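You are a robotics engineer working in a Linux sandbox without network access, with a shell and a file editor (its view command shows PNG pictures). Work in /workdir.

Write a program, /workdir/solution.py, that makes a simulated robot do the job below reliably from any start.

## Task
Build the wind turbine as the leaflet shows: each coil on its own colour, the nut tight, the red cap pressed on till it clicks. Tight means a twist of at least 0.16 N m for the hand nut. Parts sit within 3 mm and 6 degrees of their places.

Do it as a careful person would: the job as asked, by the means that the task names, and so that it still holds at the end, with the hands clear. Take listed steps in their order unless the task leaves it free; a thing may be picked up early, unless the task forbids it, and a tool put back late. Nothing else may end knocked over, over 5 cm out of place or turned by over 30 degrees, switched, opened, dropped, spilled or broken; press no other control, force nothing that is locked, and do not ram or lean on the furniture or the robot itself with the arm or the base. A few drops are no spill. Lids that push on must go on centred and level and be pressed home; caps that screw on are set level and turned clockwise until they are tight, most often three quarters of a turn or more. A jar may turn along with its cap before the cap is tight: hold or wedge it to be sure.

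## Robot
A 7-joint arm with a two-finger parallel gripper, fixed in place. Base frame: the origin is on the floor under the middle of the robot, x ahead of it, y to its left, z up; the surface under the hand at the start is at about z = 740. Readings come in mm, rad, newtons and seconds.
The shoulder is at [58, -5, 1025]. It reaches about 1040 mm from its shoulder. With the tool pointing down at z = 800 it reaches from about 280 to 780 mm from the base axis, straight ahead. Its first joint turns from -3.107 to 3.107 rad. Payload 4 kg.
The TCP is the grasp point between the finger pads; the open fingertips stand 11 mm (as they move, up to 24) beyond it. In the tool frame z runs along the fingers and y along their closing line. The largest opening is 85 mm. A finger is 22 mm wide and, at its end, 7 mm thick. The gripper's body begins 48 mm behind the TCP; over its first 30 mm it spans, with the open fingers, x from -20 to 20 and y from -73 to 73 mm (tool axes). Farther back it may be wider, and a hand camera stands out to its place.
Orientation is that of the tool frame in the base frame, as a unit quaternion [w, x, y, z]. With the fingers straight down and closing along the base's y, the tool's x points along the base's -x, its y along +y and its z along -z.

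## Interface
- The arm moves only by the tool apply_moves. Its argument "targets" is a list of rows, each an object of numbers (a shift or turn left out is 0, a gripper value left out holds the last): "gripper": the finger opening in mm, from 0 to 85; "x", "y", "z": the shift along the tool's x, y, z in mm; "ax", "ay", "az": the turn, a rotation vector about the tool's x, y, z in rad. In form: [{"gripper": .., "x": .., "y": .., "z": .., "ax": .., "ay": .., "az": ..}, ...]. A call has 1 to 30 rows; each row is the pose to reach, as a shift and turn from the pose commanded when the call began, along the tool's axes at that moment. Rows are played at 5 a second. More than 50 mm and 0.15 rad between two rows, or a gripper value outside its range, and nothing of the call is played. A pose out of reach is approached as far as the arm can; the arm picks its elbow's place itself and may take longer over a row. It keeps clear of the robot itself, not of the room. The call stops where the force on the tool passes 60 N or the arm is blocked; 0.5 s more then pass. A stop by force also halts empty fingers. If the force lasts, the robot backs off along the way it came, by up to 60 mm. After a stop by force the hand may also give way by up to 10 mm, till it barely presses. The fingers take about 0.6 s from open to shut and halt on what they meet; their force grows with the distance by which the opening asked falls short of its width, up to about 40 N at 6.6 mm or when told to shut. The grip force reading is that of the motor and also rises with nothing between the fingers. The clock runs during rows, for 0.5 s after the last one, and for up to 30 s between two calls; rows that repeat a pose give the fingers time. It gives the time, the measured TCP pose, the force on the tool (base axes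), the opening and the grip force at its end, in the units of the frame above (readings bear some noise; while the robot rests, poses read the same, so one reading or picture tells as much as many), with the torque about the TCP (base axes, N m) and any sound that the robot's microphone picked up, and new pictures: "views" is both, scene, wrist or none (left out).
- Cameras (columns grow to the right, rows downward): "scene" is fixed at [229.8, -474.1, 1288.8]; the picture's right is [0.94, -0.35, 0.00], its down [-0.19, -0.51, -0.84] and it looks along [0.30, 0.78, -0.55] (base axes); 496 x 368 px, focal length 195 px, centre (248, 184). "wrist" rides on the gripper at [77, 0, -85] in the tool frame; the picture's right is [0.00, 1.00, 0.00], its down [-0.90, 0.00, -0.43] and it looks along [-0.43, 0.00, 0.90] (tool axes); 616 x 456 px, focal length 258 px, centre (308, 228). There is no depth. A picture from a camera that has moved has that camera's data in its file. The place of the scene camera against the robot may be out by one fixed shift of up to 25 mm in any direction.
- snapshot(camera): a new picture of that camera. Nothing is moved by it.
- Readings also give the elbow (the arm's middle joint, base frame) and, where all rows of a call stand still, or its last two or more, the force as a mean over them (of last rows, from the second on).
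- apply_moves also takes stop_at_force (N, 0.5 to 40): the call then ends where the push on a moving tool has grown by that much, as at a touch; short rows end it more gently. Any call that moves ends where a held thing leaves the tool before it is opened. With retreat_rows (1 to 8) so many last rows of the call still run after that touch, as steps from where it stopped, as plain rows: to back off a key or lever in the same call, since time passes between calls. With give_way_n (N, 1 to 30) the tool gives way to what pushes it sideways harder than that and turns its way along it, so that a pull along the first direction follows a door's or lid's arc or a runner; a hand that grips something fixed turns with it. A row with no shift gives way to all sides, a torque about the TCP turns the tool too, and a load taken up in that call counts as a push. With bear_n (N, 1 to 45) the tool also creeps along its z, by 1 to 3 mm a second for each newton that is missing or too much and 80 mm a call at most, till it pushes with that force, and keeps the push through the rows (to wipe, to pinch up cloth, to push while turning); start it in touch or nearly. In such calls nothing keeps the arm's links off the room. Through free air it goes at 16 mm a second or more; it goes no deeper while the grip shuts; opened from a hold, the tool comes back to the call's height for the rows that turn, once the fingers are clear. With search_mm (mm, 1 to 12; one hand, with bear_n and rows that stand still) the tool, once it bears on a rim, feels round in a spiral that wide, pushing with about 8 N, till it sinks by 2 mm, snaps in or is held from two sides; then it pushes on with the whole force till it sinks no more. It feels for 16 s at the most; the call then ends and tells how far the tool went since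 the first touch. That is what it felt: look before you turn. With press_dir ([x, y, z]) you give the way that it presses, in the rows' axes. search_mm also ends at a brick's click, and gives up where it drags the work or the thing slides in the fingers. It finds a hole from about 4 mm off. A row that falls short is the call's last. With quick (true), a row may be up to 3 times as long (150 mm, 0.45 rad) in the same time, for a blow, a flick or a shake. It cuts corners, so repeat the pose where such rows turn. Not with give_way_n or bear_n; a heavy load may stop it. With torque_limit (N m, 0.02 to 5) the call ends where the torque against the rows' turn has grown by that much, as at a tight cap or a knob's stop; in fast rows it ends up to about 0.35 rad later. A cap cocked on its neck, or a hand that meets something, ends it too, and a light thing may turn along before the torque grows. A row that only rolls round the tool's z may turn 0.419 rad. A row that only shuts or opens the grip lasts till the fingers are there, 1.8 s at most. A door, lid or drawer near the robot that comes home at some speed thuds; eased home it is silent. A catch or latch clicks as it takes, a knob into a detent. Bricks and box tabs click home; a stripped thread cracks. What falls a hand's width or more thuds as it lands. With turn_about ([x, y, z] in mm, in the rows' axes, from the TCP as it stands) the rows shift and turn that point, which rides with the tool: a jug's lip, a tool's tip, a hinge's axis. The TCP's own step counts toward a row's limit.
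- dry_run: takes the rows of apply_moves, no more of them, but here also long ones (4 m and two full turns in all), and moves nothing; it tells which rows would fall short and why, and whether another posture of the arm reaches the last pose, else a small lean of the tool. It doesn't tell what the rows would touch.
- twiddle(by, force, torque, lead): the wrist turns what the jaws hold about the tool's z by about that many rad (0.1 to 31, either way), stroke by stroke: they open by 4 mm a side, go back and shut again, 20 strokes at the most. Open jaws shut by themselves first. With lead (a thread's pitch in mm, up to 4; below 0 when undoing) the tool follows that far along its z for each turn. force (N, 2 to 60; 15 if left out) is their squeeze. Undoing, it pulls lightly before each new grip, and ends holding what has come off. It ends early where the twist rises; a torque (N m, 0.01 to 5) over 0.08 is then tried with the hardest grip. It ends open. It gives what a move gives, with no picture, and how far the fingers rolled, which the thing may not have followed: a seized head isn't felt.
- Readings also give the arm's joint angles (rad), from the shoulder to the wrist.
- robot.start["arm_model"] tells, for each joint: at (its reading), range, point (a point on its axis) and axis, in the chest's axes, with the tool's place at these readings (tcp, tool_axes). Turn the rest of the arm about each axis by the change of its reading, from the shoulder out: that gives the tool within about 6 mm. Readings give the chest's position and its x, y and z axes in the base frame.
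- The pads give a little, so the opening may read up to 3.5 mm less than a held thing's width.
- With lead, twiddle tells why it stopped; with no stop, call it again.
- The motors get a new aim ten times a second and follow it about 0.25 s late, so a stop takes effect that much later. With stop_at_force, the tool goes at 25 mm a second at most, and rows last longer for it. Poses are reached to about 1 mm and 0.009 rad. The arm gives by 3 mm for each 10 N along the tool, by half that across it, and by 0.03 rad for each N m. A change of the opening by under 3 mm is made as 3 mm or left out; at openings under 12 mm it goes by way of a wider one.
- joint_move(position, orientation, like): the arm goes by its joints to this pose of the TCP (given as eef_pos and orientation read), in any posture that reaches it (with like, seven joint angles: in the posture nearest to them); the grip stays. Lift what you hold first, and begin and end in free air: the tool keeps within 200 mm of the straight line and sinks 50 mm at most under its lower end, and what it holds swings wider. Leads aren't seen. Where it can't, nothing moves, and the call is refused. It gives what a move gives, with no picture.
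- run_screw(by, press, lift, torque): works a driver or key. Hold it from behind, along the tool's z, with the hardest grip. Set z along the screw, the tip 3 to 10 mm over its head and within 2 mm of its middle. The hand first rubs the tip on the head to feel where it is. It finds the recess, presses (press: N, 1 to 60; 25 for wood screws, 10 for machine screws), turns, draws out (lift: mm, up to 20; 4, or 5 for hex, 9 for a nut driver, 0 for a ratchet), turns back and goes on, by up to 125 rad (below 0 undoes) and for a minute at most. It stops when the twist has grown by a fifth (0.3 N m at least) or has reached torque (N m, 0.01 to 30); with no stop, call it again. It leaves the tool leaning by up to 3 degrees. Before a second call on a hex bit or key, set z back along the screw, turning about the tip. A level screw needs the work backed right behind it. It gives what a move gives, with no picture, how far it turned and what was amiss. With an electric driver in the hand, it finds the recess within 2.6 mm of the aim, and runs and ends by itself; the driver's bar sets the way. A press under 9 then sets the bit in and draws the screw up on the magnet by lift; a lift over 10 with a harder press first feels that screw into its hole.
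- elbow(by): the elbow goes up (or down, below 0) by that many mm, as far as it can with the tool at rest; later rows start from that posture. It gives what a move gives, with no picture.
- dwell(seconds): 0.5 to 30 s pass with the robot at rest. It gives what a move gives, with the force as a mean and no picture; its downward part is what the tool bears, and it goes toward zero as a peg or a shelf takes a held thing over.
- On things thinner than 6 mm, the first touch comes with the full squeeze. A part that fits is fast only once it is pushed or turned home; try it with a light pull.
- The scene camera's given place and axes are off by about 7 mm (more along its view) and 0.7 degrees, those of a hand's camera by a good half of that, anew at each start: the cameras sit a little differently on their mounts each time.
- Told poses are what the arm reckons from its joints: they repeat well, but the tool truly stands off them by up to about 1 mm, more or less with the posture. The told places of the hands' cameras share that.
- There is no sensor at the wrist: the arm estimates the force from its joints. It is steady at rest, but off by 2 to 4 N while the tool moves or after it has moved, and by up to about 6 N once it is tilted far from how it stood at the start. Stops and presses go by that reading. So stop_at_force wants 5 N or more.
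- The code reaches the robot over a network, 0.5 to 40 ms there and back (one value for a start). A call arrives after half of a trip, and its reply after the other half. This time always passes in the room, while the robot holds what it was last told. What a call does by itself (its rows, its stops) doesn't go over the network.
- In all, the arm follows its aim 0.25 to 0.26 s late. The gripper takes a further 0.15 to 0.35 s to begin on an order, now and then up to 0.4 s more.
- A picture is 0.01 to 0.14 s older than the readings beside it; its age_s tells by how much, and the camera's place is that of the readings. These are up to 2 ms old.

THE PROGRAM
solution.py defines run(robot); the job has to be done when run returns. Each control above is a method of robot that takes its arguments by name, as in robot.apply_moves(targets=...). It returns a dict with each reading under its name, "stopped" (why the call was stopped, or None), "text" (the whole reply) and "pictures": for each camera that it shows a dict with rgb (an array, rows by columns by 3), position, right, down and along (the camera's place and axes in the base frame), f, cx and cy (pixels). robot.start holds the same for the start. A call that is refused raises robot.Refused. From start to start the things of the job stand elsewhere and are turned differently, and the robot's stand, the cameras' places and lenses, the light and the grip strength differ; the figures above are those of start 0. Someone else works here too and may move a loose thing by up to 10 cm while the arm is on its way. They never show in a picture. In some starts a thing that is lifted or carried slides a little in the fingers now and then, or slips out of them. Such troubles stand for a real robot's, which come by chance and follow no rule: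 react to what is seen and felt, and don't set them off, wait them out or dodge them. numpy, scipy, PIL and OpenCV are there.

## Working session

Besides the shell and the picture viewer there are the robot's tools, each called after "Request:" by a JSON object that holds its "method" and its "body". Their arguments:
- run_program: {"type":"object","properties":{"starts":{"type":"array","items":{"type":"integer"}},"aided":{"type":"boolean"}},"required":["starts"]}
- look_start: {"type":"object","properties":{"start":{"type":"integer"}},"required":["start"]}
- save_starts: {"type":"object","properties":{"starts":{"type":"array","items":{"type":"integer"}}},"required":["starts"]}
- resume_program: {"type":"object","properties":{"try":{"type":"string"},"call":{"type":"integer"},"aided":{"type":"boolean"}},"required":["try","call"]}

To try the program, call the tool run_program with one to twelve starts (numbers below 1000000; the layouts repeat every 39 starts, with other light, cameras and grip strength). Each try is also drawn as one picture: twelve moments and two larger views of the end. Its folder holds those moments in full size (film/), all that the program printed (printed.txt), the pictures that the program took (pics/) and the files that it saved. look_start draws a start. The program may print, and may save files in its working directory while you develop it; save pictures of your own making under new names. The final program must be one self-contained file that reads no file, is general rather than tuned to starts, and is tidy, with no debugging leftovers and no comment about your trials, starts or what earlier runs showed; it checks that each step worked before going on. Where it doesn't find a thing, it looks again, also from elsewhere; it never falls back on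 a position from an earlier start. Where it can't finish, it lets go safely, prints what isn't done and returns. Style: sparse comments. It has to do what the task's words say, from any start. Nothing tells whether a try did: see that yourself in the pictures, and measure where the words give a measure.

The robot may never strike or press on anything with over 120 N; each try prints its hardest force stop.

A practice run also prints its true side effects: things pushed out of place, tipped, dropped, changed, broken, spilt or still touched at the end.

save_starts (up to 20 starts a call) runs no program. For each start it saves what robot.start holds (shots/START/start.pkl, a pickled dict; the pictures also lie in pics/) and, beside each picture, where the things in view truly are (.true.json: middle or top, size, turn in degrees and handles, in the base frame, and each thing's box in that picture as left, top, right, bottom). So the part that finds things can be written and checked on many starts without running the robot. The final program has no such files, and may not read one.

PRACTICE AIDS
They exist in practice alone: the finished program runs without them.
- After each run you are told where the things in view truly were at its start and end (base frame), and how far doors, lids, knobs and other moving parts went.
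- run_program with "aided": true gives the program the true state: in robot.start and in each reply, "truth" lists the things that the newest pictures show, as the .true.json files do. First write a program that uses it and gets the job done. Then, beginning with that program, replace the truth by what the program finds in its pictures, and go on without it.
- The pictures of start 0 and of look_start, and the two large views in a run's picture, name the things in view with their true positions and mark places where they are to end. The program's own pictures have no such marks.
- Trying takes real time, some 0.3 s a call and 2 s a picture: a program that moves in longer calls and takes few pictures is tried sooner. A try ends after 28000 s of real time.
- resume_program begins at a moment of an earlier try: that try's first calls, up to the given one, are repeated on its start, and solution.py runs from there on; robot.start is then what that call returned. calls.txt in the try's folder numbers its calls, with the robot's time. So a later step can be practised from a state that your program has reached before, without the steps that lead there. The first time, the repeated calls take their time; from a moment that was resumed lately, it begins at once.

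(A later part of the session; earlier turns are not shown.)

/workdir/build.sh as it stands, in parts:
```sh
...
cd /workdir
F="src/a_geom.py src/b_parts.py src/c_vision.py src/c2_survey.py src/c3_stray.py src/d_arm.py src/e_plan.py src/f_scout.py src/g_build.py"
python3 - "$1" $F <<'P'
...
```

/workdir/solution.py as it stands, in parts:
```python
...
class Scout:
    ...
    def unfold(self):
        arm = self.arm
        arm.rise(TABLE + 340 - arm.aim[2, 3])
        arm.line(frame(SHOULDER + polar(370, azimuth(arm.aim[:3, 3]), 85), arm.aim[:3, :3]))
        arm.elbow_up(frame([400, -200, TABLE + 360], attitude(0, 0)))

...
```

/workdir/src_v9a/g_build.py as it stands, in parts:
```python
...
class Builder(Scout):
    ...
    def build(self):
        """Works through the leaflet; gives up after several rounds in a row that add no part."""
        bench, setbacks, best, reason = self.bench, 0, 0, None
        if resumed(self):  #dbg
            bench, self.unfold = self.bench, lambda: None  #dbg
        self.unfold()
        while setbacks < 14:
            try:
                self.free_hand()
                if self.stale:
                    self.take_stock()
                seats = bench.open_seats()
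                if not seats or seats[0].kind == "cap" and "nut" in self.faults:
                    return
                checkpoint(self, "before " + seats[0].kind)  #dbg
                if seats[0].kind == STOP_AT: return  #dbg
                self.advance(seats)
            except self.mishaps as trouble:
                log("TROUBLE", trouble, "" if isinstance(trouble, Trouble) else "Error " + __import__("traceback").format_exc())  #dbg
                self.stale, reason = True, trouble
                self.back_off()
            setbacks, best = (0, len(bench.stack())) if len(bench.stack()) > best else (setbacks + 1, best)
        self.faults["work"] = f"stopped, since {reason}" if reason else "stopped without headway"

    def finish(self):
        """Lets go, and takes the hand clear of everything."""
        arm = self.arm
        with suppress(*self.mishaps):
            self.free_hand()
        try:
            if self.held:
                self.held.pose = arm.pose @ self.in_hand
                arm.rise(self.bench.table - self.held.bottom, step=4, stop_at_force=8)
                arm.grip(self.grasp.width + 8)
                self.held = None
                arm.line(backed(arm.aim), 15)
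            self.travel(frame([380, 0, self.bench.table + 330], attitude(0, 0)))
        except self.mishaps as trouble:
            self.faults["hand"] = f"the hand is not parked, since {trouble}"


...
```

View /workdir/v/a.png

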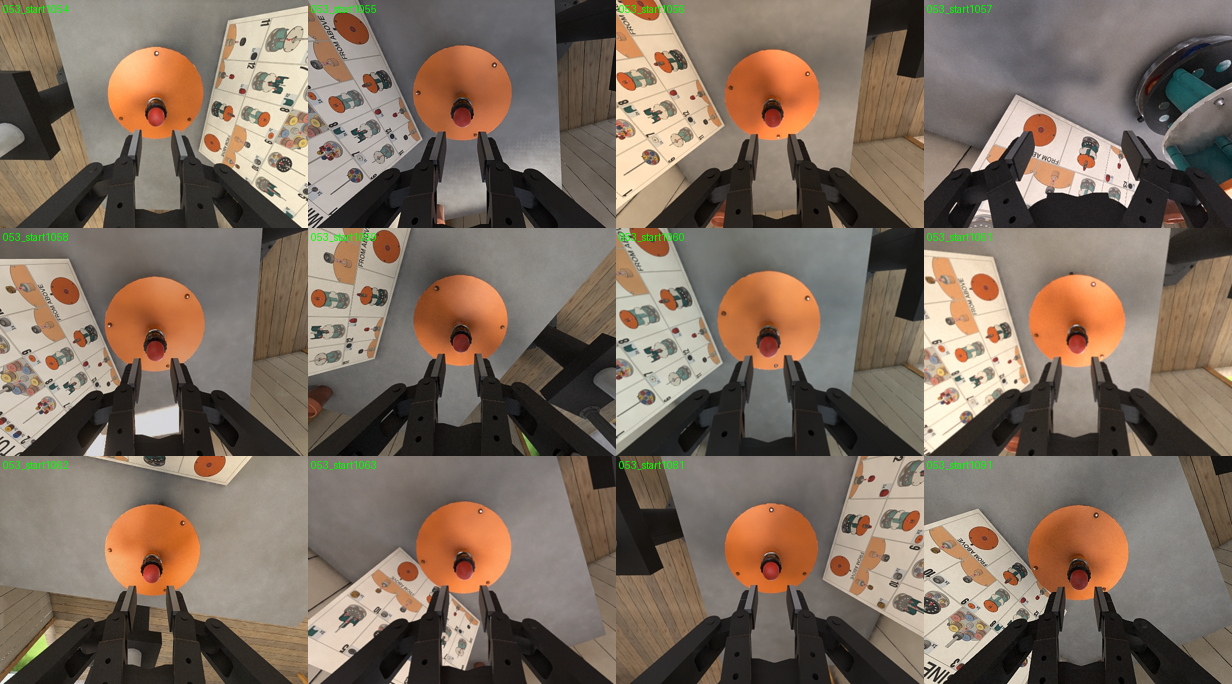

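```bash
cd /workdir && ./build.sh final && cp solution.py sol_final_v9a.py && grep -nE "\blog\(|keep\(|checkpoint|open\(|HUES|FITS|dbg|INJECT|STOP_AT|resumed|pickle|truth|pose_error" solution.py; awk 'length>120' solution.py; python3 -m pyflakes solution.py 2>&1 | head; python3 - <<'P'
import ast,re
s=open('/workdir/solution.py').read(); t=ast.parse(s)
names=[n.name for n in ast.walk(t) if isinstance(n,(ast.FunctionDef,ast.ClassDef))]
names+=[x.id for n in t.body if isinstance(n,ast.Assign) for tt in n.targets for x in ast.walk(tt) if isinstance(x,ast.Name)]
names+=[(a.asname or a.name) for n in t.body if isinstance(n,(ast.Import,ast.ImportFrom)) for a in n.names]
print('unused:',[n for n in set(names) if len(re.findall(r'\b'+re.escape(n)+r'\b',s))<2])
import builtins
defined=set(names)|set(dir(builtins))
for n in ast.walk(t):
    if isinstance(n,ast.Name) and isinstance(n.ctx,ast.Store): defined.add(n.id)
    if isinstance(n,ast.arg): defined.add(n.arg)
    if isinstance(n,ast.ExceptHandler) and n.name: defined.add(n.name)
print('undefined:',{n.id for n in ast.walk(t) if isinstance(n,ast.Name) and n.id not in defined})
P
grep -nE "^\s*#" solution.py; cat src/c2_survey.py | grep -v "#dbg"
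```

```text
2038 lines
python3.13: No module named pyflakes
unused: []
undefined: set()
24:# ---------------------------------------------------------------- geometry
100:# ---------------------------------------------------------------- arm and hand
168:# ---------------------------------------------------------------- the kit (mm, z up from a part's foot)
231:        # What is marked on a face is lost when that is seen from the side.
403:# ---------------------------------------------------------------- seeing
487:        # Sunlight bleaches a colour; any contrast will do then.
619:    # It takes views from all round to tell the table's height and the camera's sideways shift.
641:# ---------------------------------------------------------------- finding things on the table
657:# For each kind: the height at which to look, and the trials; a second set of rings is for a sunlit part.
836:# ---------------------------------------------------------------- finding a part that has fallen
913:# ---------------------------------------------------------------- moving
946:            # The arm lands with some scatter round what was commanded, so small errors count only a little.
1013:# ---------------------------------------------------------------- planning
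1053:            # The pads have to come down between the inner pegs.
1498:# ---------------------------------------------------------------- getting about and looking
1501:# Rounds of pictures over the table: the hand's x values and y values.
1734:        # From near by, even the arm's small error in height can spoil a fit.
1747:            # With one post on its peg and the other beside it, much of a scoop is still in place.
1754:# ---------------------------------------------------------------- building
1758:# How far over its seat a part may come to rest; the nut and the cap are then screwed or pressed home.
1760:# Tries at a seat: a small turn, and whether to feel round for the hole.
1768:        # Pictures that make no sense can upset the fitting, too.
1814:        # One view can hardly tell a tilt or a shift from a slide, and it is the slide that weight favours.
1845:            # A part that stops short of the table in two places has turned in the fingers.
1890:        # A part that is laid on its side may roll.
1919:        # The strokes may leave the wrist at the end of its range.
1964:            # The disc will hide the stack.
# ---------------------------------------------------------------- finding things on the table

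CELL, CORNER, CELLS = 1.5, np.array([180.0, -720.0]), (600, 1060)


def turned(probes, limit, step):
    """Trials of a set of probes in several turns; a probe is a stronger point, a weaker point and a channel."""
    return [(probes, a * DEG) for a in range(0, limit, step)]


def ringed(*sets):
    """A trial for each set of rings; a ring is a stronger radius, a weaker radius and a channel."""
    return [([(polar(strong, a), polar(weak, a), channel)
              for strong, weak, channel in rings for a in np.arange(16) * np.pi / 8], 0.0) for rings in sets]


# For each kind: the height at which to look, and the trials; a second set of rings is for a sunlit part.
PROBES = {
    "base": (BASE_TOP, turned([(seat_offset(k) + polar(17, a), seat_offset(k) + polar(28, a), COLOURS[k % 3])
                               for k in range(6) for a in k * 60 * DEG + np.arange(4) * np.pi / 2], 180, 6)),
    "scoop": (45, turned([(polar(27, a), polar(r, a), "teal") for r in (15, 39) for a in np.linspace(0, np.pi, 9)]
                         + [(polar(27, a), polar(27, b), "teal") for a, b in ((0, -0.6), (np.pi, np.pi + 0.6))],
                         360, 12)),
    "magnet disc": (6, ringed([(90, 80, "light"), (92, 68, "light")])),
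    "pegged disc": (5, ringed([(80, 90, "light"), (68, 92, "light")])),
    "cover disc": (5, ringed([(80, 90, "warm")], [(78, 96, "yellow")])),
    "bearing": (12, ringed([(13.6, 10.2, "light"), (6.9, 10.2, "light")])),
    "bush": (10, ringed([(8.5, 14.5, "yellow"), (8.5, 14.5, "warm")])),
    "nut": (13, ringed([(23, 13.5, "light"), (8, 1.5, "light")])),
    "cap": (10, ringed([(6, 15, "red")])),
    **{c + " coil": (16, ringed([(14.5, 22, c), (10, 2, c)], [(10, 2, "light"), (2, 30, c)])) for c in COLOURS}}


class Chart:
    """Views laid over each other on a level grid, leaving out the hand and the built parts."""

    def __init__(self, views, table, built=()):
        self.views, self.table, self.layers = views, table, {}
        self.masks = [self.weights(view, built) for view in views]

    def weights(self, view, built):
        """Per pixel: most where the table is seen steeply."""
        rows, columns = view.rgb.shape[:2]
        uv = np.stack(np.meshgrid(np.arange(2, columns, 4), np.arange(2, rows, 4)), -1) - 0.5
        rays = unit(np.dstack([(uv - view.centre) / view.f, np.ones(uv.shape[:2])])) @ view.pose[:3, :3].T
        weight = view.shows(view.eye + 400 * rays, margin=5) * np.maximum(-rays[..., 2], 0) ** 4
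        for thing in built:
            cylinders = thing.cylinders() + [0, 0, 2, 0, 0]
            cylinders = cylinders[cylinders[:, 4] > self.table + 1]
            weight *= ~ray_hits_cylinders(view.eye, view.eye + rays.reshape(-1, 3) * 900, cylinders,
                                          False).reshape(weight.shape)
        return cv2.resize(weight.astype(np.float32), (columns, rows), interpolation=cv2.INTER_NEAREST)

    def warp(self, view, image, height):
        K = np.array([[view.f, 0, view.centre[0]], [0, view.f, view.centre[1]], [0, 0, 1]])
        plane = np.c_[[0, CELL, 0], [CELL, 0, 0], np.r_[CORNER, self.table + height] - view.eye]
        H = K @ view.pose[:3, :3].T @ plane
        ahead = H[2, 0] * np.arange(CELLS[1]) + H[2, 1] * np.arange(CELLS[0])[:, None] + H[2, 2] > 0
        return cv2.warpPerspective(image, H, CELLS[::-1], flags=cv2.INTER_LINEAR | cv2.WARP_INVERSE_MAP) * ahead

    def layer(self, channel, height):
        if (channel, height) not in self.layers:
            total, weight = np.zeros(CELLS, np.float32), np.full(CELLS, 1e-4, np.float32)
            for view, mask in zip(self.views, self.masks):
                total += self.warp(view, view.channels[CHANNEL_INDEX[channel]] * mask, height)
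                weight += self.warp(view, mask, height)
            self.layers[channel, height] = np.where(weight > 0.02, total / weight, np.float32(np.nan))
        return self.layers[channel, height]

    def value(self, channel, height, point):
        return sample(self.layer(channel, height), ((point[:2] - CORNER) / CELL)[None, ::-1])[0]

    def candidates(self, kind):
        """Poses on the table at which a kind's probes answer, with their scores, the best first."""
        (height, trials), pad = PROBES[kind], 66
        layers = {c: np.pad(self.layer(c, height), pad, constant_values=np.nan)
                  for c in {p[2] for probes, _ in trials for p in probes}}

        def moved(channel, offset):
            i, j = np.round(offset[:2] / CELL).astype(int) + pad
            return layers[channel][i:i + CELLS[0], j:j + CELLS[1]]

        best, yaw = np.zeros(CELLS, np.float32), np.zeros(CELLS)
        for probes, turn in trials:
            R, score = rot(UP * turn), np.zeros(CELLS, np.float32)
            for strong, weak, channel in probes:
                step = moved(channel, R @ strong) - moved(channel, R @ weak)
                score += np.fmin(np.fmax(step, -25), 25 + 0.1 * np.fmax(step, 0)) / (25 * len(probes))
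            yaw[score > best] = turn
            best = np.maximum(best, score)
        while best.max() > 0.2:
            i, j = np.unravel_index(best.argmax(), CELLS)
            yield flat(np.r_[CORNER + CELL * np.array([i, j]), self.table], yaw[i, j]), best[i, j]
            cv2.circle(best, (int(j), int(i)), int(SHAPES[kind].radius / CELL), 0, -1)

    def best_views(self, point, count=3):
        seeing = [v for v in self.views if v.shows(point + UP * 10, margin=5)]
        return sorted(seeing, key=lambda v: gap(v.eye, point))[:count]

    def examine(self, kind, guess, others):
        shape, views = SHAPES[kind], self.best_views(guess[:3, 3])
        if not views:
            return Fit(guess, 0.0, 0)
        turn = {"scoop": 14, "base": 6}.get(kind, 60 if shape.period else 0)
        guess = search(views, shape, guess, others, 4.5, turn * DEG, 1.5)
        fit = refine(views, shape, guess, others, reaches=(2, 1.5))
        if not colour_fits(views, kind, fit.pose):
            return fit._replace(quality=0.0)
        pose = find_pegs(views, kind, fit.pose)
        return fit if np.allclose(pose, fit.pose) else refine(views, shape, pose, others, reaches=(2, 1.5))

    def find(self, wanted, known, least=0.5):
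        """Up to the wanted number of each kind, best fits first, clear of what is known."""
        things = list(known)
        for group in (["base"], ["cover disc"], ["magnet disc", "pegged disc"], ["scoop"],
                      [c + " coil" for c in COLOURS] + ["bearing", "bush", "cap"], ["nut"]):
            fits = []
            for kind in filter(wanted.get, group):
                clear = (c for c in self.candidates(kind) if not any(overlap(Thing(kind, c[0]), t) for t in things))
                for guess, score in itertools.islice(clear, wanted[kind] + 5):
                    fit = self.examine(kind, guess, things)
                    fits.append((fit.quality * min(score, 1), Thing(kind, fit.pose)))
            left = dict(wanted)
            for merit, thing in sorted(fits, key=lambda f: -f[0]):
                if merit > least and left[thing.kind] and not any(overlap(thing, t) for t in things):
                    left[thing.kind] -= 1
                    things.append(thing)
        return things[len(known):]

    def stub_behind(self, base):
        """Whether the black stub on the base's rim is on the side of its -x."""
        ahead, behind = (self.value("light", 12, carry(base.pose, np.array([x, 0, 0]))) for x in (93, -93))
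        return behind < ahead

    def clutter(self, things):
        """Points on whatever else stands on or behind the table, and the cells of bare table."""
        bare = np.zeros(CELLS, bool)
        for view, mask in zip(self.views, self.masks):
            bare |= self.warp(view, table_pixels(view, mask > 0.05).astype(np.float32), 0) > 0.5
        bare = bare.astype(np.uint8)
        for thing in things:
            i, j = ((thing.at[:2] - CORNER) / CELL).astype(int)
            cv2.circle(bare, (int(j), int(i)), int((thing.shape.radius + 14) / CELL), 1, -1)
        bare = patches(cv2.morphologyEx(opened(bare, 5), cv2.MORPH_CLOSE, disk(17)), 30000) > 0
        depth = distance_transform_edt(~bare)[::8, ::8] * CELL
        behind = np.maximum.accumulate(bare, 0)[::8, ::8] & (depth > 3) & (depth < 200)
        tops = self.table + np.minimum(10 + 1.7 * depth[behind], 270)
        return np.c_[CORNER + 8 * CELL * np.argwhere(behind), tops], bare


def disk(radius):
    return cv2.getStructuringElement(cv2.MORPH_ELLIPSE, (2 * radius + 1,) * 2)


def opened(mask, radius):
    return cv2.morphologyEx(mask.astype(np.uint8), cv2.MORPH_OPEN, disk(radius))


def patches(mask, area):
    _, labels, stats, _ = cv2.connectedComponentsWithStats(mask)
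    return ((labels > 0) & (stats[labels, cv2.CC_STAT_AREA] > area)).astype(np.uint8)


def table_pixels(view, valid):
    """Where a picture shows wide, even patches of grey; sunlight tints them a little."""
    rgb = cv2.blur(view.rgb, (4, 4))
    light, upper = rgb.mean(2), slice(len(rgb) // 2)
    tint = (np.ptp(rgb, axis=2) - 2) / (light + 1)
    level = np.percentile(light[upper][tint[upper] < 0.1], 30)
    even = valid & (light > 0.58 * level) & (np.hypot(*np.gradient(light)) < 1 + 0.015 * light)
    grey = tint < np.interp(light / level, (1, 1.5), (0.1, 0.22))
    return cv2.dilate(patches(opened(even & grey, 3), 5000), disk(6))


def overlap(a, b):
    if gap(a.at, b.at) > a.shape.radius + b.shape.radius:
        return False
    p, q = a.cylinders(), b.cylinders()
    apart = np.linalg.norm(p[:, None, :2] - q[:, :2], axis=-1) - p[:, None, 2] - q[:, 2]
    apart = np.maximum(apart, np.maximum(p[:, None, 3] - q[:, 4], q[:, 3] - p[:, None, 4]))
    return apart.min() < -3 or (a.kind == b.kind and np.linalg.norm(a.at - b.at) < 20)


def white_balance(views, table):
    """Gains that make the table grey, with a brightness of 130."""
    points = np.array([(x, y, table) for x in range(420, 780, 10) for y in range(-400, 600, 10)], float)
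    colours = []
    for view in views:
        u, v = view.project(points[view.shows(points, margin=5)]).astype(int).T
        colours.append(view.rgb[v, u])
    colours = np.concatenate(colours) + 1
    tint = np.median(colours / colours.mean(1, keepdims=True), 0)
    return 130 / tint / np.median(colours.mean(1))
```

```bash
cd /workdir && python3 - <<'P'
f='src/g_build.py'; s=open(f).read(); a="        self.unfold()\n        while setbacks"
assert s.count(a)==1
open(f,'w').write(s.replace(a,"        with suppress(*self.mishaps):\n            self.unfold()\n        while setbacks"))
import random,glob
used={int(r.split('start')[1]) for r in glob.glob('runs/*start*')}
random.seed(7); out={}
while len(out)<24:
    n=random.randrange(1000000)
    if n not in used and n%39 not in out: out[n%39]=n
print(list(out.values())[:12], list(out)[:12]); print(list(out.values())[12:], list(out)[12:])
P
./build.sh final && cp solution.py sol_final_v9b.py && cp -r src src_v9b
```

```text
[339563, 993908, 158176, 414002, 682554, 50631, 75954, 561913, 383452, 611097, 532084, 225127] [29, 32, 31, 17, 15, 9, 21, 1, 4, 6, 7, 19]
[39317, 438485, 252353, 95119, 445140, 61981, 993473, 661259, 657911, 611316, 993744, 605136] [5, 8, 23, 37, 33, 10, 26, 14, 20, 30, 24, 12]
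2039 lines
```

Request:
{"method": "run_program", "body": {"starts": [339563,993908,158176,414002,682554,50631,75954,561913,383452,611097,532084,225127]}}

```text
start 339563: the program ran to its end; ended at 865 s after 416 calls; force stops 0; side effects: none; picture: runs/054_start339563/film.png
truly, at the start (base frame, mm): turbine base middle [605.0, 81.0, 864.0], turned -95.0 degrees; red coil middle [387.0, 392.0, 748.0], turned -46.0 degrees; yellow coil middle [364.0, 200.0, 748.0], turned -11.0 degrees; blue coil middle [500.0, 263.0, 748.0], turned -45.0 degrees; red coil middle [385.0, 64.0, 748.0], turned -39.0 degrees; yellow coil middle [452.0, 115.0, 748.0], turned -85.0 degrees; blue coil middle [464.0, 344.0, 748.0], turned -72.0 degrees; ball bearing middle [393.0, 142.0, 746.0], turned -61.0 degrees; magnet disc middle [657.0, 279.0, 753.0], turned 87.0 degrees; wind scoop middle [372.0, -76.0, 775.0], turned -103.0 degrees; wind scoop middle [385.0, -167.0, 775.0], turned -119.0 degrees; wind scoop middle [425.0, -365.0, 775.0], turned 167.0 degrees; wind scoop middle [451.0, -65.0, 775.0], turned -66.0 degrees; wind scoop middle [496.0, -238.0, 775.0], turned -97.0 degrees; wind scoop middle [526.0, -355.0, 775.0], turned -69.0 degrees; pegged disc middle [657.0, -166.0, 751.0], turned -45.0 degrees
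truly, at the end (base frame, mm): turbine base middle [605.0, 81.0, 864.0], turned -95.0 degrees; magnet disc middle [599.0, 82.0, 793.0], turned 25.0 degrees; wind scoop middle [559.0, 51.0, 888.0], turned -155.0 degrees; wind scoop middle [553.0, 100.0, 823.0], turned 146.0 degrees; wind scoop middle [645.0, 62.0, 888.0], turned -35.0 degrees; wind scoop middle [606.0, 31.0, 823.0], turned -95.0 degrees; pegged disc middle [599.0, 82.0, 859.0], turned 145.0 degrees; cover disc middle [599.0, 81.0, 924.0], turned 145.0 degrees; hand nut middle [598.0, 81.0, 968.0], turned -106.0 degrees; rain cap middle [598.0, 81.0, 988.0], turned -86.0 degrees
The turbine is built.

start 993908: the program ran to its end; ended at 868 s after 402 calls; force stops 0; side effects: none; picture: runs/054_start993908/film.png
truly, at the start (base frame, mm): turbine base middle [667.0, 195.0, 864.0], turned -85.0 degrees; red coil middle [409.0, 465.0, 748.0], turned 3.0 degrees; yellow coil middle [454.0, 284.0, 748.0], turned 98.0 degrees; blue coil middle [502.0, 193.0, 748.0], turned -148.0 degrees; red coil middle [411.0, 353.0, 748.0], turned -124.0 degrees; yellow coil middle [396.0, 279.0, 748.0], turned -160.0 degrees; blue coil middle [481.0, 436.0, 748.0], turned 123.0 degrees; ball bearing middle [436.0, 600.0, 746.0], turned 12.0 degrees; magnet disc middle [656.0, 439.0, 753.0], turned -62.0 degrees; wind scoop middle [437.0, 112.0, 775.0], turned 91.0 degrees; wind scoop middle [440.0, -81.0, 775.0], turned 113.0 degrees; wind scoop middle [479.0, -277.0, 775.0], turned 79.0 degrees; wind scoop middle [503.0, 50.0, 775.0], turned -78.0 degrees; wind scoop middle [530.0, -53.0, 775.0], turned -90.0 degrees; wind scoop middle [581.0, -192.0, 775.0], turned -45.0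 degrees; pegged disc middle [676.0, -26.0, 751.0], turned -166.0 degrees
truly, at the end (base frame, mm): turbine base middle [667.0, 195.0, 864.0], turned -85.0 degrees; magnet disc middle [660.0, 193.0, 793.0], turned -85.0 degrees; wind scoop middle [610.0, 204.0, 823.0], turned 155.0 degrees; wind scoop middle [627.0, 157.0, 888.0], turned -145.0 degrees; wind scoop middle [676.0, 146.0, 823.0], turned -85.0 degrees; pegged disc middle [660.0, 195.0, 859.0], turned 156.0 degrees; cover disc middle [660.0, 195.0, 924.0], turned -85.0 degrees; ball bearing middle [659.0, 194.0, 942.0], turned 73.0 degrees; hand nut middle [660.0, 194.0, 968.0], turned -55.0 degrees; rain cap middle [660.0, 194.0, 988.0], turned 128.0 degrees
The turbine is built.

start 158176: the program ran to its end; ended at 876 s after 419 calls; force stops 0; side effects: none; picture: runs/054_start158176/film.png
truly, at the start (base frame, mm): turbine base middle [618.0, 68.0, 864.0], turned -92.0 degrees; red coil middle [388.0, 397.0, 748.0], turned -133.0 degrees; yellow coil middle [442.0, 150.0, 748.0], turned 166.0 degrees; blue coil middle [370.0, 331.0, 748.0], turned -145.0 degrees; red coil middle [379.0, 244.0, 748.0], turned 67.0 degrees; yellow coil middle [388.0, 52.0, 748.0], turned -85.0 degrees; blue coil middle [369.0, 124.0, 748.0], turned -92.0 degrees; ball bearing middle [437.0, -120.0, 746.0], turned -87.0 degrees; magnet disc middle [613.0, 311.0, 753.0], turned -5.0 degrees; wind scoop middle [407.0, -22.0, 775.0], turned -21.0 degrees; wind scoop middle [362.0, -145.0, 775.0], turned 41.0 degrees; wind scoop middle [347.0, -272.0, 775.0], turned 33.0 degrees; wind scoop middle [643.0, -382.0, 775.0], turned -101.0 degrees; wind scoop middle [447.0, -247.0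, 775.0], turned -90.0 degrees; wind scoop middle [478.0, -379.0, 775.0], turned 144.0 degrees; pegged disc middle [610.0, -160.0, 751.0], turned -50.0 degrees
truly, at the end (base frame, mm): turbine base middle [618.0, 68.0, 864.0], turned -92.0 degrees; ball bearing middle [611.0, 68.0, 942.0], turned -143.0 degrees; magnet disc middle [611.0, 69.0, 793.0], turned 151.0 degrees; wind scoop middle [600.0, 117.0, 888.0], turned 90.0 degrees; wind scoop middle [647.0, 103.0, 823.0], turned 30.0 degrees; wind scoop middle [563.0, 83.0, 823.0], turned 151.0 degrees; pegged disc middle [611.0, 68.0, 859.0], turned 151.0 degrees; cover disc middle [612.0, 68.0, 924.0], turned 150.0 degrees; brass collar middle [611.0, 68.0, 954.0], turned 68.0 degrees; hand nut middle [611.0, 68.0, 968.0], turned -8.0 degrees; rain cap middle [611.0, 68.0, 988.0], turned -22.0 degrees
The turbine is built.

start 414002: the program ran to its end; ended at 903 s after 429 calls; force stops 0; side effects: none; picture: runs/054_start414002/film.png
truly, at the start (base frame, mm): turbine base middle [647.0, 0.0, 864.0], turned -90.0 degrees; red coil middle [403.0, 341.0, 748.0], turned -18.0 degrees; yellow coil middle [495.0, 40.0, 748.0], turned -62.0 degrees; blue coil middle [513.0, 207.0, 748.0], turned -2.0 degrees; red coil middle [513.0, 104.0, 748.0], turned -27.0 degrees; yellow coil middle [411.0, -53.0, 748.0], turned -109.0 degrees; blue coil middle [440.0, 231.0, 748.0], turned -98.0 degrees; ball bearing middle [517.0, -64.0, 746.0], turned 172.0 degrees; magnet disc middle [663.0, 236.0, 753.0], turned -80.0 degrees; wind scoop middle [477.0, -137.0, 775.0], turned -97.0 degrees; wind scoop middle [412.0, -219.0, 775.0], turned -105.0 degrees; wind scoop middle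 [462.0, -433.0, 775.0], turned 14.0 degrees; wind scoop middle [433.0, -314.0, 775.0], turned 31.0 degrees; wind scoop middle [508.0, -245.0, 775.0], turned -96.0 degrees; wind scoop middle [533.0, -348.0, 775.0], turned -83.0 degrees; pegged disc middle [707.0, -233.0, 751.0], turned -36.0 degrees
truly, at the end (base frame, mm): turbine base middle [647.0, 0.0, 864.0], turned -90.0 degrees; magnet disc middle [640.0, 0.0, 793.0], turned -90.0 degrees; wind scoop middle [629.0, 50.0, 888.0], turned 89.0 degrees; wind scoop middle [676.0, 34.0, 823.0], turned 30.0 degrees; wind scoop middle [592.0, 15.0, 823.0], turned 150.0 degrees; pegged disc middle [639.0, 1.0, 859.0], turned 149.0 degrees; cover disc middle [640.0, 1.0, 924.0], turned -91.0 degrees; ball bearing middle [640.0, 1.0, 942.0], turned 111.0 degrees; brass collar middle [640.0, 0.0, 954.0], turned -96.0 degrees; hand nut middle [640.0, 0.0, 968.0], turned -11.0 degrees; rain cap middle [640.0, 0.0, 988.0], turned -79.0 degrees
The turbine is built.

start 682554: the program ran to its end; ended at 877 s after 407 calls; force stops 0; side effects: none; picture: runs/054_start682554/film.png
truly, at the start (base frame, mm): turbine base middle [597.0, 200.0, 864.0], turned -90.0 degrees; red coil middle [400.0, 513.0, 748.0], turned -9.0 degrees; yellow coil middle [387.0, 284.0, 748.0], turned -86.0 degrees; blue coil middle [436.0, 211.0, 748.0], turned -145.0 degrees; red coil middle [369.0, 365.0, 748.0], turned -85.0 degrees; yellow coil middle [444.0, 149.0, 748.0], turned 176.0 degrees; blue coil middle [435.0, 345.0, 748.0], turned -93.0 degrees; ball bearing middle [443.0, 275.0, 746.0], turned -174.0 degrees; magnet disc middle [605.0, 410.0, 753.0], turned -73.0 degrees; wind scoop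 middle [376.0, 180.0, 775.0], turned -90.0 degrees; wind scoop middle [366.0, 7.0, 775.0], turned 175.0 degrees; wind scoop middle [428.0, -276.0, 775.0], turned -27.0 degrees; wind scoop middle [444.0, 75.0, 775.0], turned -95.0 degrees; wind scoop middle [455.0, -22.0, 775.0], turned -93.0 degrees; wind scoop middle [374.0, -189.0, 775.0], turned 168.0 degrees; pegged disc middle [628.0, -47.0, 751.0], turned -43.0 degrees
truly, at the end (base frame, mm): turbine base middle [597.0, 200.0, 864.0], turned -90.0 degrees; magnet disc middle [591.0, 200.0, 793.0], turned -89.0 degrees; wind scoop middle [554.0, 165.0, 888.0], turned -149.0 degrees; wind scoop middle [543.0, 214.0, 823.0], turned 151.0 degrees; wind scoop middle [579.0, 249.0, 888.0], turned 90.0 degrees; pegged disc middle [591.0, 200.0, 859.0], turned 31.0 degrees; cover disc middle [591.0, 200.0, 924.0], turned 151.0 degrees; ball bearing middle [591.0, 200.0, 942.0], turned -56.0 degrees; hand nut middle [590.0, 200.0, 968.0], turned 159.0 degrees; rain cap middle [590.0, 200.0, 988.0], turned -74.0 degrees
The turbine is built.

start 50631: the program ran to its end; ended at 906 s after 436 calls; force stops 0; side effects: none; picture: runs/054_start50631/film.png
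truly, at the start (base frame, mm): turbine base middle [647.0, 0.0, 864.0], turned -90.0 degrees; red coil middle [429.0, 165.0, 748.0], turned 80.0 degrees; yellow coil middle [497.0, -81.0, 748.0], turned 176.0 degrees; blue coil middle [430.0, -11.0, 748.0], turned -81.0 degrees; red coil middle [467.0, 95.0, 748.0], turned -22.0 degrees; yellow coil middle [454.0, -304.0, 748.0], turned 9.0 degrees; blue coil middle [497.0, 172.0, 748.0], turned -57.0 degrees; magnet disc middle [659.0, 235.0, 753.0], turned -72.0 degrees; wind scoop middle [413.0, -114.0, 775.0], turned -81.0 degrees; wind scoop middle [623.0, -439.0, 775.0], turned -147.0 degrees; wind scoop middle [456.0, -401.0, 775.0], turned -98.0 degrees; wind scoop middle [424.0, -212.0, 775.0], turned 58.0 degrees; wind scoop middle [494.0, -232.0, 775.0], turned -94.0 degrees; wind scoop middle [550.0, -398.0, 775.0], turned 88.0 degrees; pegged disc middle [660.0, -225.0, 751.0], turned -30.0 degrees; cover disc middle [674.0, 422.0, 751.0], turned -87.0 degrees
truly, at the end (base frame, mm): turbine base middle [647.0, 0.0, 864.0], turned -90.0 degrees; magnet disc middle [640.0, 0.0, 793.0], turned -90.0 degrees; wind scoop middle [603.0, -34.0, 888.0], turned -150.0 degrees; wind scoop middle [652.0, -49.0, 823.0], turned -90.0 degrees; pegged disc middle [641.0, 1.0, 859.0], turned 30.0 degrees; cover disc middle [640.0, 1.0, 924.0], turned -90.0 degrees; hand nut middle [640.0, 0.0, 968.0], turned 52.0 degrees; rain cap middle [640.0, 0.0, 988.0], turned -20.0 degrees
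The turbine is built.

start 75954: the program ran to its end; ended at 1109 s after 513 calls; force stops 0; side effects: none; picture: runs/054_start75954/film.png
truly, at the start (base frame, mm): turbine base middle [643.0, 153.0, 864.0], turned -89.0 degrees; red coil middle [515.0, 581.0, 748.0], turned -22.0 degrees; yellow coil middle [450.0, 252.0, 748.0], turned -91.0 degrees; blue coil middle [500.0, 182.0, 748.0], turned -171.0 degrees; red coil middle [531.0, 292.0, 748.0], turned -106.0 degrees; yellow coil middle [431.0, 114.0, 748.0], turned 65.0 degrees; blue coil middle [469.0, 356.0, 748.0], turned -107.0 degrees; ball bearing middle [394.0, 355.0, 746.0], turned 72.0 degrees; magnet disc middle [674.0, 382.0, 753.0], turned -76.0 degrees; wind scoop middle [419.0, 1.0, 775.0], turned 166.0 degrees; wind scoop middle [434.0, -83.0, 775.0], turned -87.0 degrees; wind scoop middle [465.0, -175.0, 775.0], turned 9.0 degrees; wind scoop middle [507.0, 18.0, 775.0], turned -82.0 degrees; wind scoop middle [496.0, -85.0, 775.0], turned -91.0 degrees; wind scoop middle [632.0, -321.0, 775.0], turned -13.0 degrees; pegged disc middle [660.0, -60.0, 751.0], turned -50.0 degrees
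truly, at the end (base frame, mm): turbine base middle [671.0, 190.0, 864.0], turned -89.0 degrees; magnet disc middle [664.0, 190.0, 793.0], turned -89.0 degrees; wind scoop middle [628.0, 156.0, 888.0], turned -149.0 degrees; wind scoop middle [616.0, 204.0, 823.0], turned 151.0 degrees; wind scoop middle [676.0, 141.0, 823.0], turned -89.0 degrees; pegged disc middle [664.0, 191.0, 859.0], turned 31.0 degrees; cover disc middle [665.0, 190.0, 924.0], turned 151.0 degrees
The turbine is built.

start 561913: the program ran to its end; ended at 874 s after 423 calls; force stops 0; side effects: none; picture: runs/054_start561913/film.png
truly, at the start (base frame, mm): turbine base middle [597.0, 200.0, 864.0], turned -90.0 degrees; red coil middle [415.0, 298.0, 748.0], turned -70.0 degrees; yellow coil middle [357.0, 360.0, 748.0], turned 93.0 degrees; blue coil middle [375.0, 133.0, 748.0], turned -74.0 degrees; red coil middle [475.0, 424.0, 748.0], turned 99.0 degrees; yellow coil middle [344.0, -93.0, 748.0], turned -83.0 degrees; blue coil middle [725.0, 186.0, 748.0], turned -5.0 degrees; ball bearing middle [422.0, 356.0, 746.0], turned -174.0 degrees; magnet disc middle [622.0, 417.0, 753.0], turned -79.0 degrees; wind scoop middle [375.0, 12.0, 775.0], turned 106.0 degrees; wind scoop middle [598.0, -280.0, 775.0], turned -121.0 degrees; wind scoop middle [431.0, -145.0, 775.0], turned -29.0 degrees; wind scoop middle [461.0, 51.0, 775.0], turned -86.0 degrees; wind scoop middle [449.0, 204.0, 775.0], turned 163.0 degrees; wind scoop middle [453.0, -292.0, 775.0], turned -69.0 degrees; pegged disc middle [626.0, -33.0, 751.0], turned 47.0 degrees
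truly, at the end (base frame, mm): turbine base middle [597.0, 200.0, 864.0], turned -90.0 degrees; magnet disc middle [590.0, 200.0, 793.0], turned -90.0 degrees; wind scoop middle [553.0, 167.0, 888.0], turned -151.0 degrees; wind scoop middle [600.0, 151.0, 823.0], turned -90.0 degrees; wind scoop middle [639.0, 185.0, 888.0], turned -31.0 degrees; pegged disc middle [591.0, 200.0, 859.0], turned 29.0 degrees; cover disc middle [590.0, 200.0, 924.0], turned 29.0 degrees; ball bearing middle [590.0, 200.0, 942.0], turned -155.0 degrees; hand nut middle [590.0, 200.0, 968.0], turned -47.0 degrees; rain cap middle [590.0, 200.0, 988.0], turned -65.0 degrees
The turbine is built.

start 383452: the program ran to its end; ended at 1202 s after 574 calls; force stops 0; side effects: none; picture: runs/054_start383452/film.png
truly, at the start (base frame, mm): turbine base middle [697.0, 50.0, 864.0], turned -90.0 degrees; red coil middle [599.0, 252.0, 748.0], turned -1.0 degrees; yellow coil middle [517.0, 82.0, 748.0], turned -154.0 degrees; blue coil middle [572.0, -69.0, 748.0], turned -177.0 degrees; red coil middle [462.0, 351.0, 748.0], turned 9.0 degrees; yellow coil middle [484.0, 201.0, 748.0], turned 10.0 degrees; blue coil middle [538.0, 312.0, 748.0], turned -116.0 degrees; ball bearing middle [553.0, 198.0, 746.0], turned -48.0 degrees; magnet disc middle [742.0, 259.0, 753.0], turned -73.0 degrees; wind scoop middle [471.0, -79.0, 775.0], turned 109.0 degrees; wind scoop middle [843.0, -390.0, 775.0], turned 135.0 degrees; wind scoop middle [465.0, -211.0, 775.0], turned -136.0 degrees; wind scoop middle [560.0, -245.0, 775.0], turned 174.0 degrees; wind scoop middle [472.0, -346.0, 775.0], turned 128.0 degrees; wind scoop middle [681.0, -408.0, 775.0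], turned 9.0 degrees; pegged disc middle [732.0, -158.0, 751.0], turned 7.0 degrees
truly, at the end (base frame, mm): turbine base middle [677.0, 73.0, 864.0], turned -86.0 degrees; ball bearing middle [670.0, 72.0, 942.0], turned -1.0 degrees; magnet disc middle [670.0, 71.0, 793.0], turned -84.0 degrees; wind scoop middle [703.0, 109.0, 823.0], turned 36.0 degrees; wind scoop middle [637.0, 34.0, 888.0], turned -144.0 degrees; wind scoop middle [621.0, 81.0, 823.0], turned 157.0 degrees; wind scoop middle [653.0, 118.0, 888.0], turned 96.0 degrees; pegged disc middle [670.0, 72.0, 859.0], turned 36.0 degrees; cover disc middle [670.0, 71.0, 924.0], turned 36.0 degrees; hand nut middle [670.0, 72.0, 968.0], turned -112.0 degrees; rain cap middle [670.0, 72.0, 988.0], turned 131.0 degrees
The turbine is built.

start 611097: the program ran to its end; ended at 901 s after 437 calls; force stops 0; side effects: none; picture: runs/054_start611097/film.png
truly, at the start (base frame, mm): turbine base middle [727.0, 31.0, 864.0], turned -92.0 degrees; red coil middle [472.0, 357.0, 748.0], turned 106.0 degrees; yellow coil middle [572.0, 27.0, 748.0], turned 26.0 degrees; blue coil middle [502.0, 68.0, 748.0], turned -10.0 degrees; red coil middle [534.0, 310.0, 748.0], turned -167.0 degrees; yellow coil middle [489.0, 5.0, 748.0], turned -88.0 degrees; blue coil middle [504.0, 150.0, 748.0], turned 17.0 degrees; ball bearing middle [811.0, 404.0, 746.0], turned -139.0 degrees; magnet disc middle [705.0, 260.0, 753.0], turned -73.0 degrees; wind scoop middle [445.0, -114.0, 775.0], turned 147.0 degrees; wind scoop middle [474.0, -238.0, 775.0], turned -31.0 degrees; wind scoop middle [679.0, -369.0, 775.0], turned 71.0 degrees; wind scoop middle [536.0, -72.0, 775.0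], turned -138.0 degrees; wind scoop middle [562.0, -206.0, 775.0], turned -108.0 degrees; wind scoop middle [574.0, -431.0, 775.0], turned 73.0 degrees; pegged disc middle [697.0, -171.0, 751.0], turned 180.0 degrees
truly, at the end (base frame, mm): turbine base middle [699.0, 31.0, 864.0], turned -94.0 degrees; ball bearing middle [692.0, 31.0, 942.0], turned 158.0 degrees; magnet disc middle [692.0, 31.0, 793.0], turned -94.0 degrees; wind scoop middle [653.0, 0.0, 888.0], turned -154.0 degrees; wind scoop middle [700.0, -18.0, 823.0], turned -94.0 degrees; wind scoop middle [645.0, 50.0, 823.0], turned 145.0 degrees; pegged disc middle [692.0, 32.0, 859.0], turned 146.0 degrees; cover disc middle [693.0, 31.0, 924.0], turned 145.0 degrees; hand nut middle [692.0, 31.0, 968.0], turned 34.0 degrees; rain cap middle [692.0, 31.0, 988.0], turned 145.0 degrees
The turbine is built.

start 532084: the program ran to its end; ended at 1119 s after 535 calls; force stops 0; side effects: none; picture: runs/054_start532084/film.png
truly, at the start (base frame, mm): turbine base middle [597.0, 100.0, 864.0], turned -90.0 degrees; red coil middle [420.0, 88.0, 748.0], turned 49.0 degrees; yellow coil middle [422.0, -126.0, 748.0], turned 9.0 degrees; blue coil middle [419.0, 410.0, 748.0], turned -140.0 degrees; red coil middle [402.0, 208.0, 748.0], turned -27.0 degrees; yellow coil middle [352.0, 79.0, 748.0], turned 10.0 degrees; blue coil middle [389.0, 273.0, 748.0], turned 170.0 degrees; ball bearing middle [365.0, 337.0, 746.0], turned -2.0 degrees; magnet disc middle [619.0, 318.0, 753.0], turned -68.0 degrees; wind scoop middle [380.0, -62.0, 775.0], turned 5.0 degrees; wind scoop middle [387.0, -218.0, 775.0], turned 30.0 degrees; wind scoop middle [762.0, -329.0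, 775.0], turned -74.0 degrees; wind scoop middle [461.0, -49.0, 775.0], turned -86.0 degrees; wind scoop middle [408.0, -337.0, 775.0], turned 146.0 degrees; wind scoop middle [584.0, -369.0, 775.0], turned 71.0 degrees; pegged disc middle [610.0, -110.0, 751.0], turned -50.0 degrees
truly, at the end (base frame, mm): turbine base middle [671.0, 144.0, 864.0], turned -91.0 degrees; magnet disc middle [664.0, 144.0, 793.0], turned -91.0 degrees; wind scoop middle [712.0, 128.0, 888.0], turned -31.0 degrees; wind scoop middle [675.0, 95.0, 823.0], turned -90.0 degrees; wind scoop middle [627.0, 110.0, 888.0], turned -151.0 degrees; wind scoop middle [616.0, 160.0, 823.0], turned 149.0 degrees; pegged disc middle [664.0, 144.0, 859.0], turned 29.0 degrees; cover disc middle [665.0, 144.0, 924.0], turned -92.0 degrees; rain cap middle [664.0, 144.0, 988.0], turned -39.0 degrees
The turbine is built.

start 225127: the program ran to its end; ended at 1022 s after 472 calls; force stops 0; side effects: none; picture: runs/054_start225127/film.png
truly, at the start (base frame, mm): turbine base middle [647.0, 100.0, 864.0], turned -90.0 degrees; red coil middle [422.0, 344.0, 748.0], turned -159.0 degrees; yellow coil middle [509.0, 239.0, 748.0], turned 11.0 degrees; blue coil middle [431.0, 172.0, 748.0], turned -11.0 degrees; red coil middle [506.0, 182.0, 748.0], turned -179.0 degrees; yellow coil middle [420.0, 115.0, 748.0], turned -81.0 degrees; ball bearing middle [474.0, 438.0, 746.0], turned 78.0 degrees; magnet disc middle [654.0, 313.0, 753.0], turned -76.0 degrees; wind scoop middle [394.0, -17.0, 775.0], turned 92.0 degrees; wind scoop middle [443.0, -129.0, 775.0], turned 26.0 degrees; wind scoop middle [482.0, -213.0, 775.0], turned -106.0 degrees; wind scoop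 middle [461.0, -28.0, 775.0], turned 63.0 degrees; wind scoop middle [624.0, -375.0, 775.0], turned -35.0 degrees; wind scoop middle [548.0, -361.0, 775.0], turned -95.0 degrees; pegged disc middle [656.0, -130.0, 751.0], turned -61.0 degrees; cover disc middle [646.0, 553.0, 751.0], turned -127.0 degrees
truly, at the end (base frame, mm): turbine base middle [647.0, 100.0, 864.0], turned -90.0 degrees; magnet disc middle [640.0, 100.0, 793.0], turned -90.0 degrees; wind scoop middle [603.0, 67.0, 888.0], turned -150.0 degrees; wind scoop middle [651.0, 51.0, 823.0], turned -90.0 degrees; wind scoop middle [688.0, 85.0, 888.0], turned -31.0 degrees; wind scoop middle [591.0, 115.0, 823.0], turned 150.0 degrees; pegged disc middle [640.0, 101.0, 859.0], turned 150.0 degrees; cover disc middle [641.0, 100.0, 924.0], turned 150.0 degrees; hand nut middle [640.0, 100.0, 968.0], turned -91.0 degrees; rain cap middle [640.0, 100.0, 988.0], turned -119.0 degrees
The turbine is built.
```

```bash
cd /workdir; cmp solution.py sol_final_v9b.py && echo same; cat ends.py check_final.py check_events.py; ls runs/054_start75954; tail -12 runs/054_start75954/calls.txt | cut -c1-250
```

```text
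same
# the end of each try, side by side, cut round the turbine
import sys,glob,json
from PIL import Image,ImageDraw
import numpy as np
ims=[]
for r in sys.argv[1:]:
    f=sorted(glob.glob(r+'/pics/*wrist.png'),key=lambda f:int(f.split('/')[-1].split('_')[0]))[-1]
    im=Image.open(f).convert('RGB').resize((308,228)); ImageDraw.Draw(im).text((3,3),r.split('/')[1],fill=(0,255,0)); ims.append(np.array(im))
while len(ims)%4: ims.append(ims[0]*0)
Image.fromarray(np.vstack([np.hstack(ims[i:i+4]) for i in range(0,len(ims),4)])).save('v/a.png')
# for tries without a log: the base with its coils, and where the table was looked over again
import sys,glob,json,re
import numpy as np, cv2
from PIL import Image,ImageDraw
import importlib.util
sp=importlib.util.spec_from_file_location('S','sol_final_v6a.py'); S=importlib.util.module_from_spec(sp); sp.loader.exec_module(S)
def load(f):
    d=json.load(open(f[:-3]+'json')); d['rgb']=np.array(Image.open(f).convert('RGB')); return d
def pics(r): return sorted(glob.glob(r+'/pics/*wrist.png'),key=lambda f:int(f.split('/')[-1].split('_')[0]))
def tool(f):
    d=json.load(open(f[:-3]+'json')); ax=np.c_[d['right'],d['down'],d['along']]
    return S.frame(d['position'],S.Rotation.from_matrix(ax).as_matrix())@np.linalg.inv(S.LENS)
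if __name__=='__main__':
    out=[]
    for r in sys.argv[1:]:
        fs=pics(r); T=[tool(f) for f in fs]
        over=[abs(t[2,3]-1040)<4 and abs(S.heading(t)[1]+25*S.DEG)<0.02 and abs(S.heading(t)[0])<0.03 for t in T]
        firsts=[i for i in range(1,len(fs)) if over[i] and not over[i-1]]
        print(r,'overviews begin at picture',firsts,'of',len(fs))
        c=T[-1][:3,3]  # over the shaft at the end
        best=None
        for i,f in enumerate(fs):
            if S.gap(T[i][:3,3],c)>90 or not 800<T[i][2,3]<1060: continue
            v=S.View(load(f),85,np.zeros(6),np.ones(3))
            p=np.r_[c[:2],774]+S.polar(56,np.arange(0,6.28,0.1))
            uv=v.project(p)
            if not ((uv>5)&(uv<[610,450])).all(): continue
            rgb=S.sample(v.rgb,uv); sat=np.ptp(rgb,axis=1)/rgb.max(1)>0.4
            blue=(sat&(rgb[:,2]>rgb[:,1]*1.2)).sum(); warm=(sat&(rgb[:,0]>rgb[:,2])).sum()
            if blue>=3 and warm>=12: best=(i,v)
        i,v=best
        u=v.project(np.r_[c[:2],770][None])[0]; h=int(95*v.f/np.linalg.norm(v.eye-np.r_[c[:2],770]))+12
        im=Image.open(fs[i]).convert('RGB').crop((u[0]-h,u[1]-h,u[0]+h,u[1]+h)).resize((320,320),Image.LANCZOS)
        ImageDraw.Draw(im).text((3,3),f"{r.split('/')[1]} #{i}",fill=(0,255,0)); out.append(np.array(im))
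    while len(out)%4: out.append(out[0]*0)
    Image.fromarray(np.vstack([np.hstack(out[i:i+4]) for i in range(0,len(out),4)])).save('v/b.png')
import sys
from check_final import *
rows=[]
for r in sys.argv[2:]:
    fs=pics(r); T=[tool(f) for f in fs]
    over=[abs(t[2,3]-1040)<4 and abs(S.heading(t)[1]+25*S.DEG)<0.02 and abs(S.heading(t)[0])<0.03 for t in T]
    for i in [i for i in range(2,len(fs)) if over[i] and not over[i-1]]:
        row=[]
        for k in (i-3,i-2,i-1):
            im=Image.open(fs[k]).convert('RGB').resize((270,200),Image.LANCZOS)
            ImageDraw.Draw(im).text((3,3),f"{r.split('/')[1]} #{k} z{T[k][2,3]:.0f}",fill=(0,255,0)); row.append(np.array(im))
        rows.append(np.hstack(row+[np.zeros((200,10,3),np.uint8)]))
if len(rows)%2: rows.append(rows[0]*0)
Image.fromarray(np.vstack([np.hstack(rows[i:i+2]) for i in range(0,len(rows),2)])).save(sys.argv[1])
calls.txt
film
film.png
pics
printed.txt
solution.py
502 1092.2 s apply_moves
503 1094.1 s apply_moves
504 1095.5 s apply_moves
505 1097.0 s apply_moves
506 1098.8 s apply_moves
507 1100.5 s apply_moves
508 1101.3 s apply_moves
509 1102.0 s apply_moves
510 1104.0 s apply_moves
511 1105.1 s apply_moves
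512 1105.9 s apply_moves
513 1108.8 s apply_moves
```

```bash
cd /workdir && export OMP_NUM_THREADS=1; python3 ends.py runs/054*; python3 check_final.py runs/054*; python3 check_events.py v/c.png runs/054*; ls -la v/a.png v/b.png v/c.png
```

```text
runs/054_start158176 overviews begin at picture [1] of 145
runs/054_start225127 overviews begin at picture [1, 67] of 171
runs/054_start339563 overviews begin at picture [1] of 147
runs/054_start383452 overviews begin at picture [1, 121] of 205
runs/054_start414002 overviews begin at picture [1] of 147
runs/054_start50631 overviews begin at picture [1] of 151
runs/054_start532084 overviews begin at picture [1, 10, 128, 165] of 196
runs/054_start561913 overviews begin at picture [1] of 147
runs/054_start611097 overviews begin at picture [1] of 153
runs/054_start682554 overviews begin at picture [1] of 141
runs/054_start75954 overviews begin at picture [1, 10, 74] of 184
runs/054_start993908 overviews begin at picture [1] of 139
-rw-r--r-- 1 agent agent 1227963 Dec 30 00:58 v/a.png
-rw-r--r-- 1 agent agent 1759477 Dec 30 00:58 v/b.png
-rw-r--r-- 1 agent agent 1649229 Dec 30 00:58 v/c.png
```

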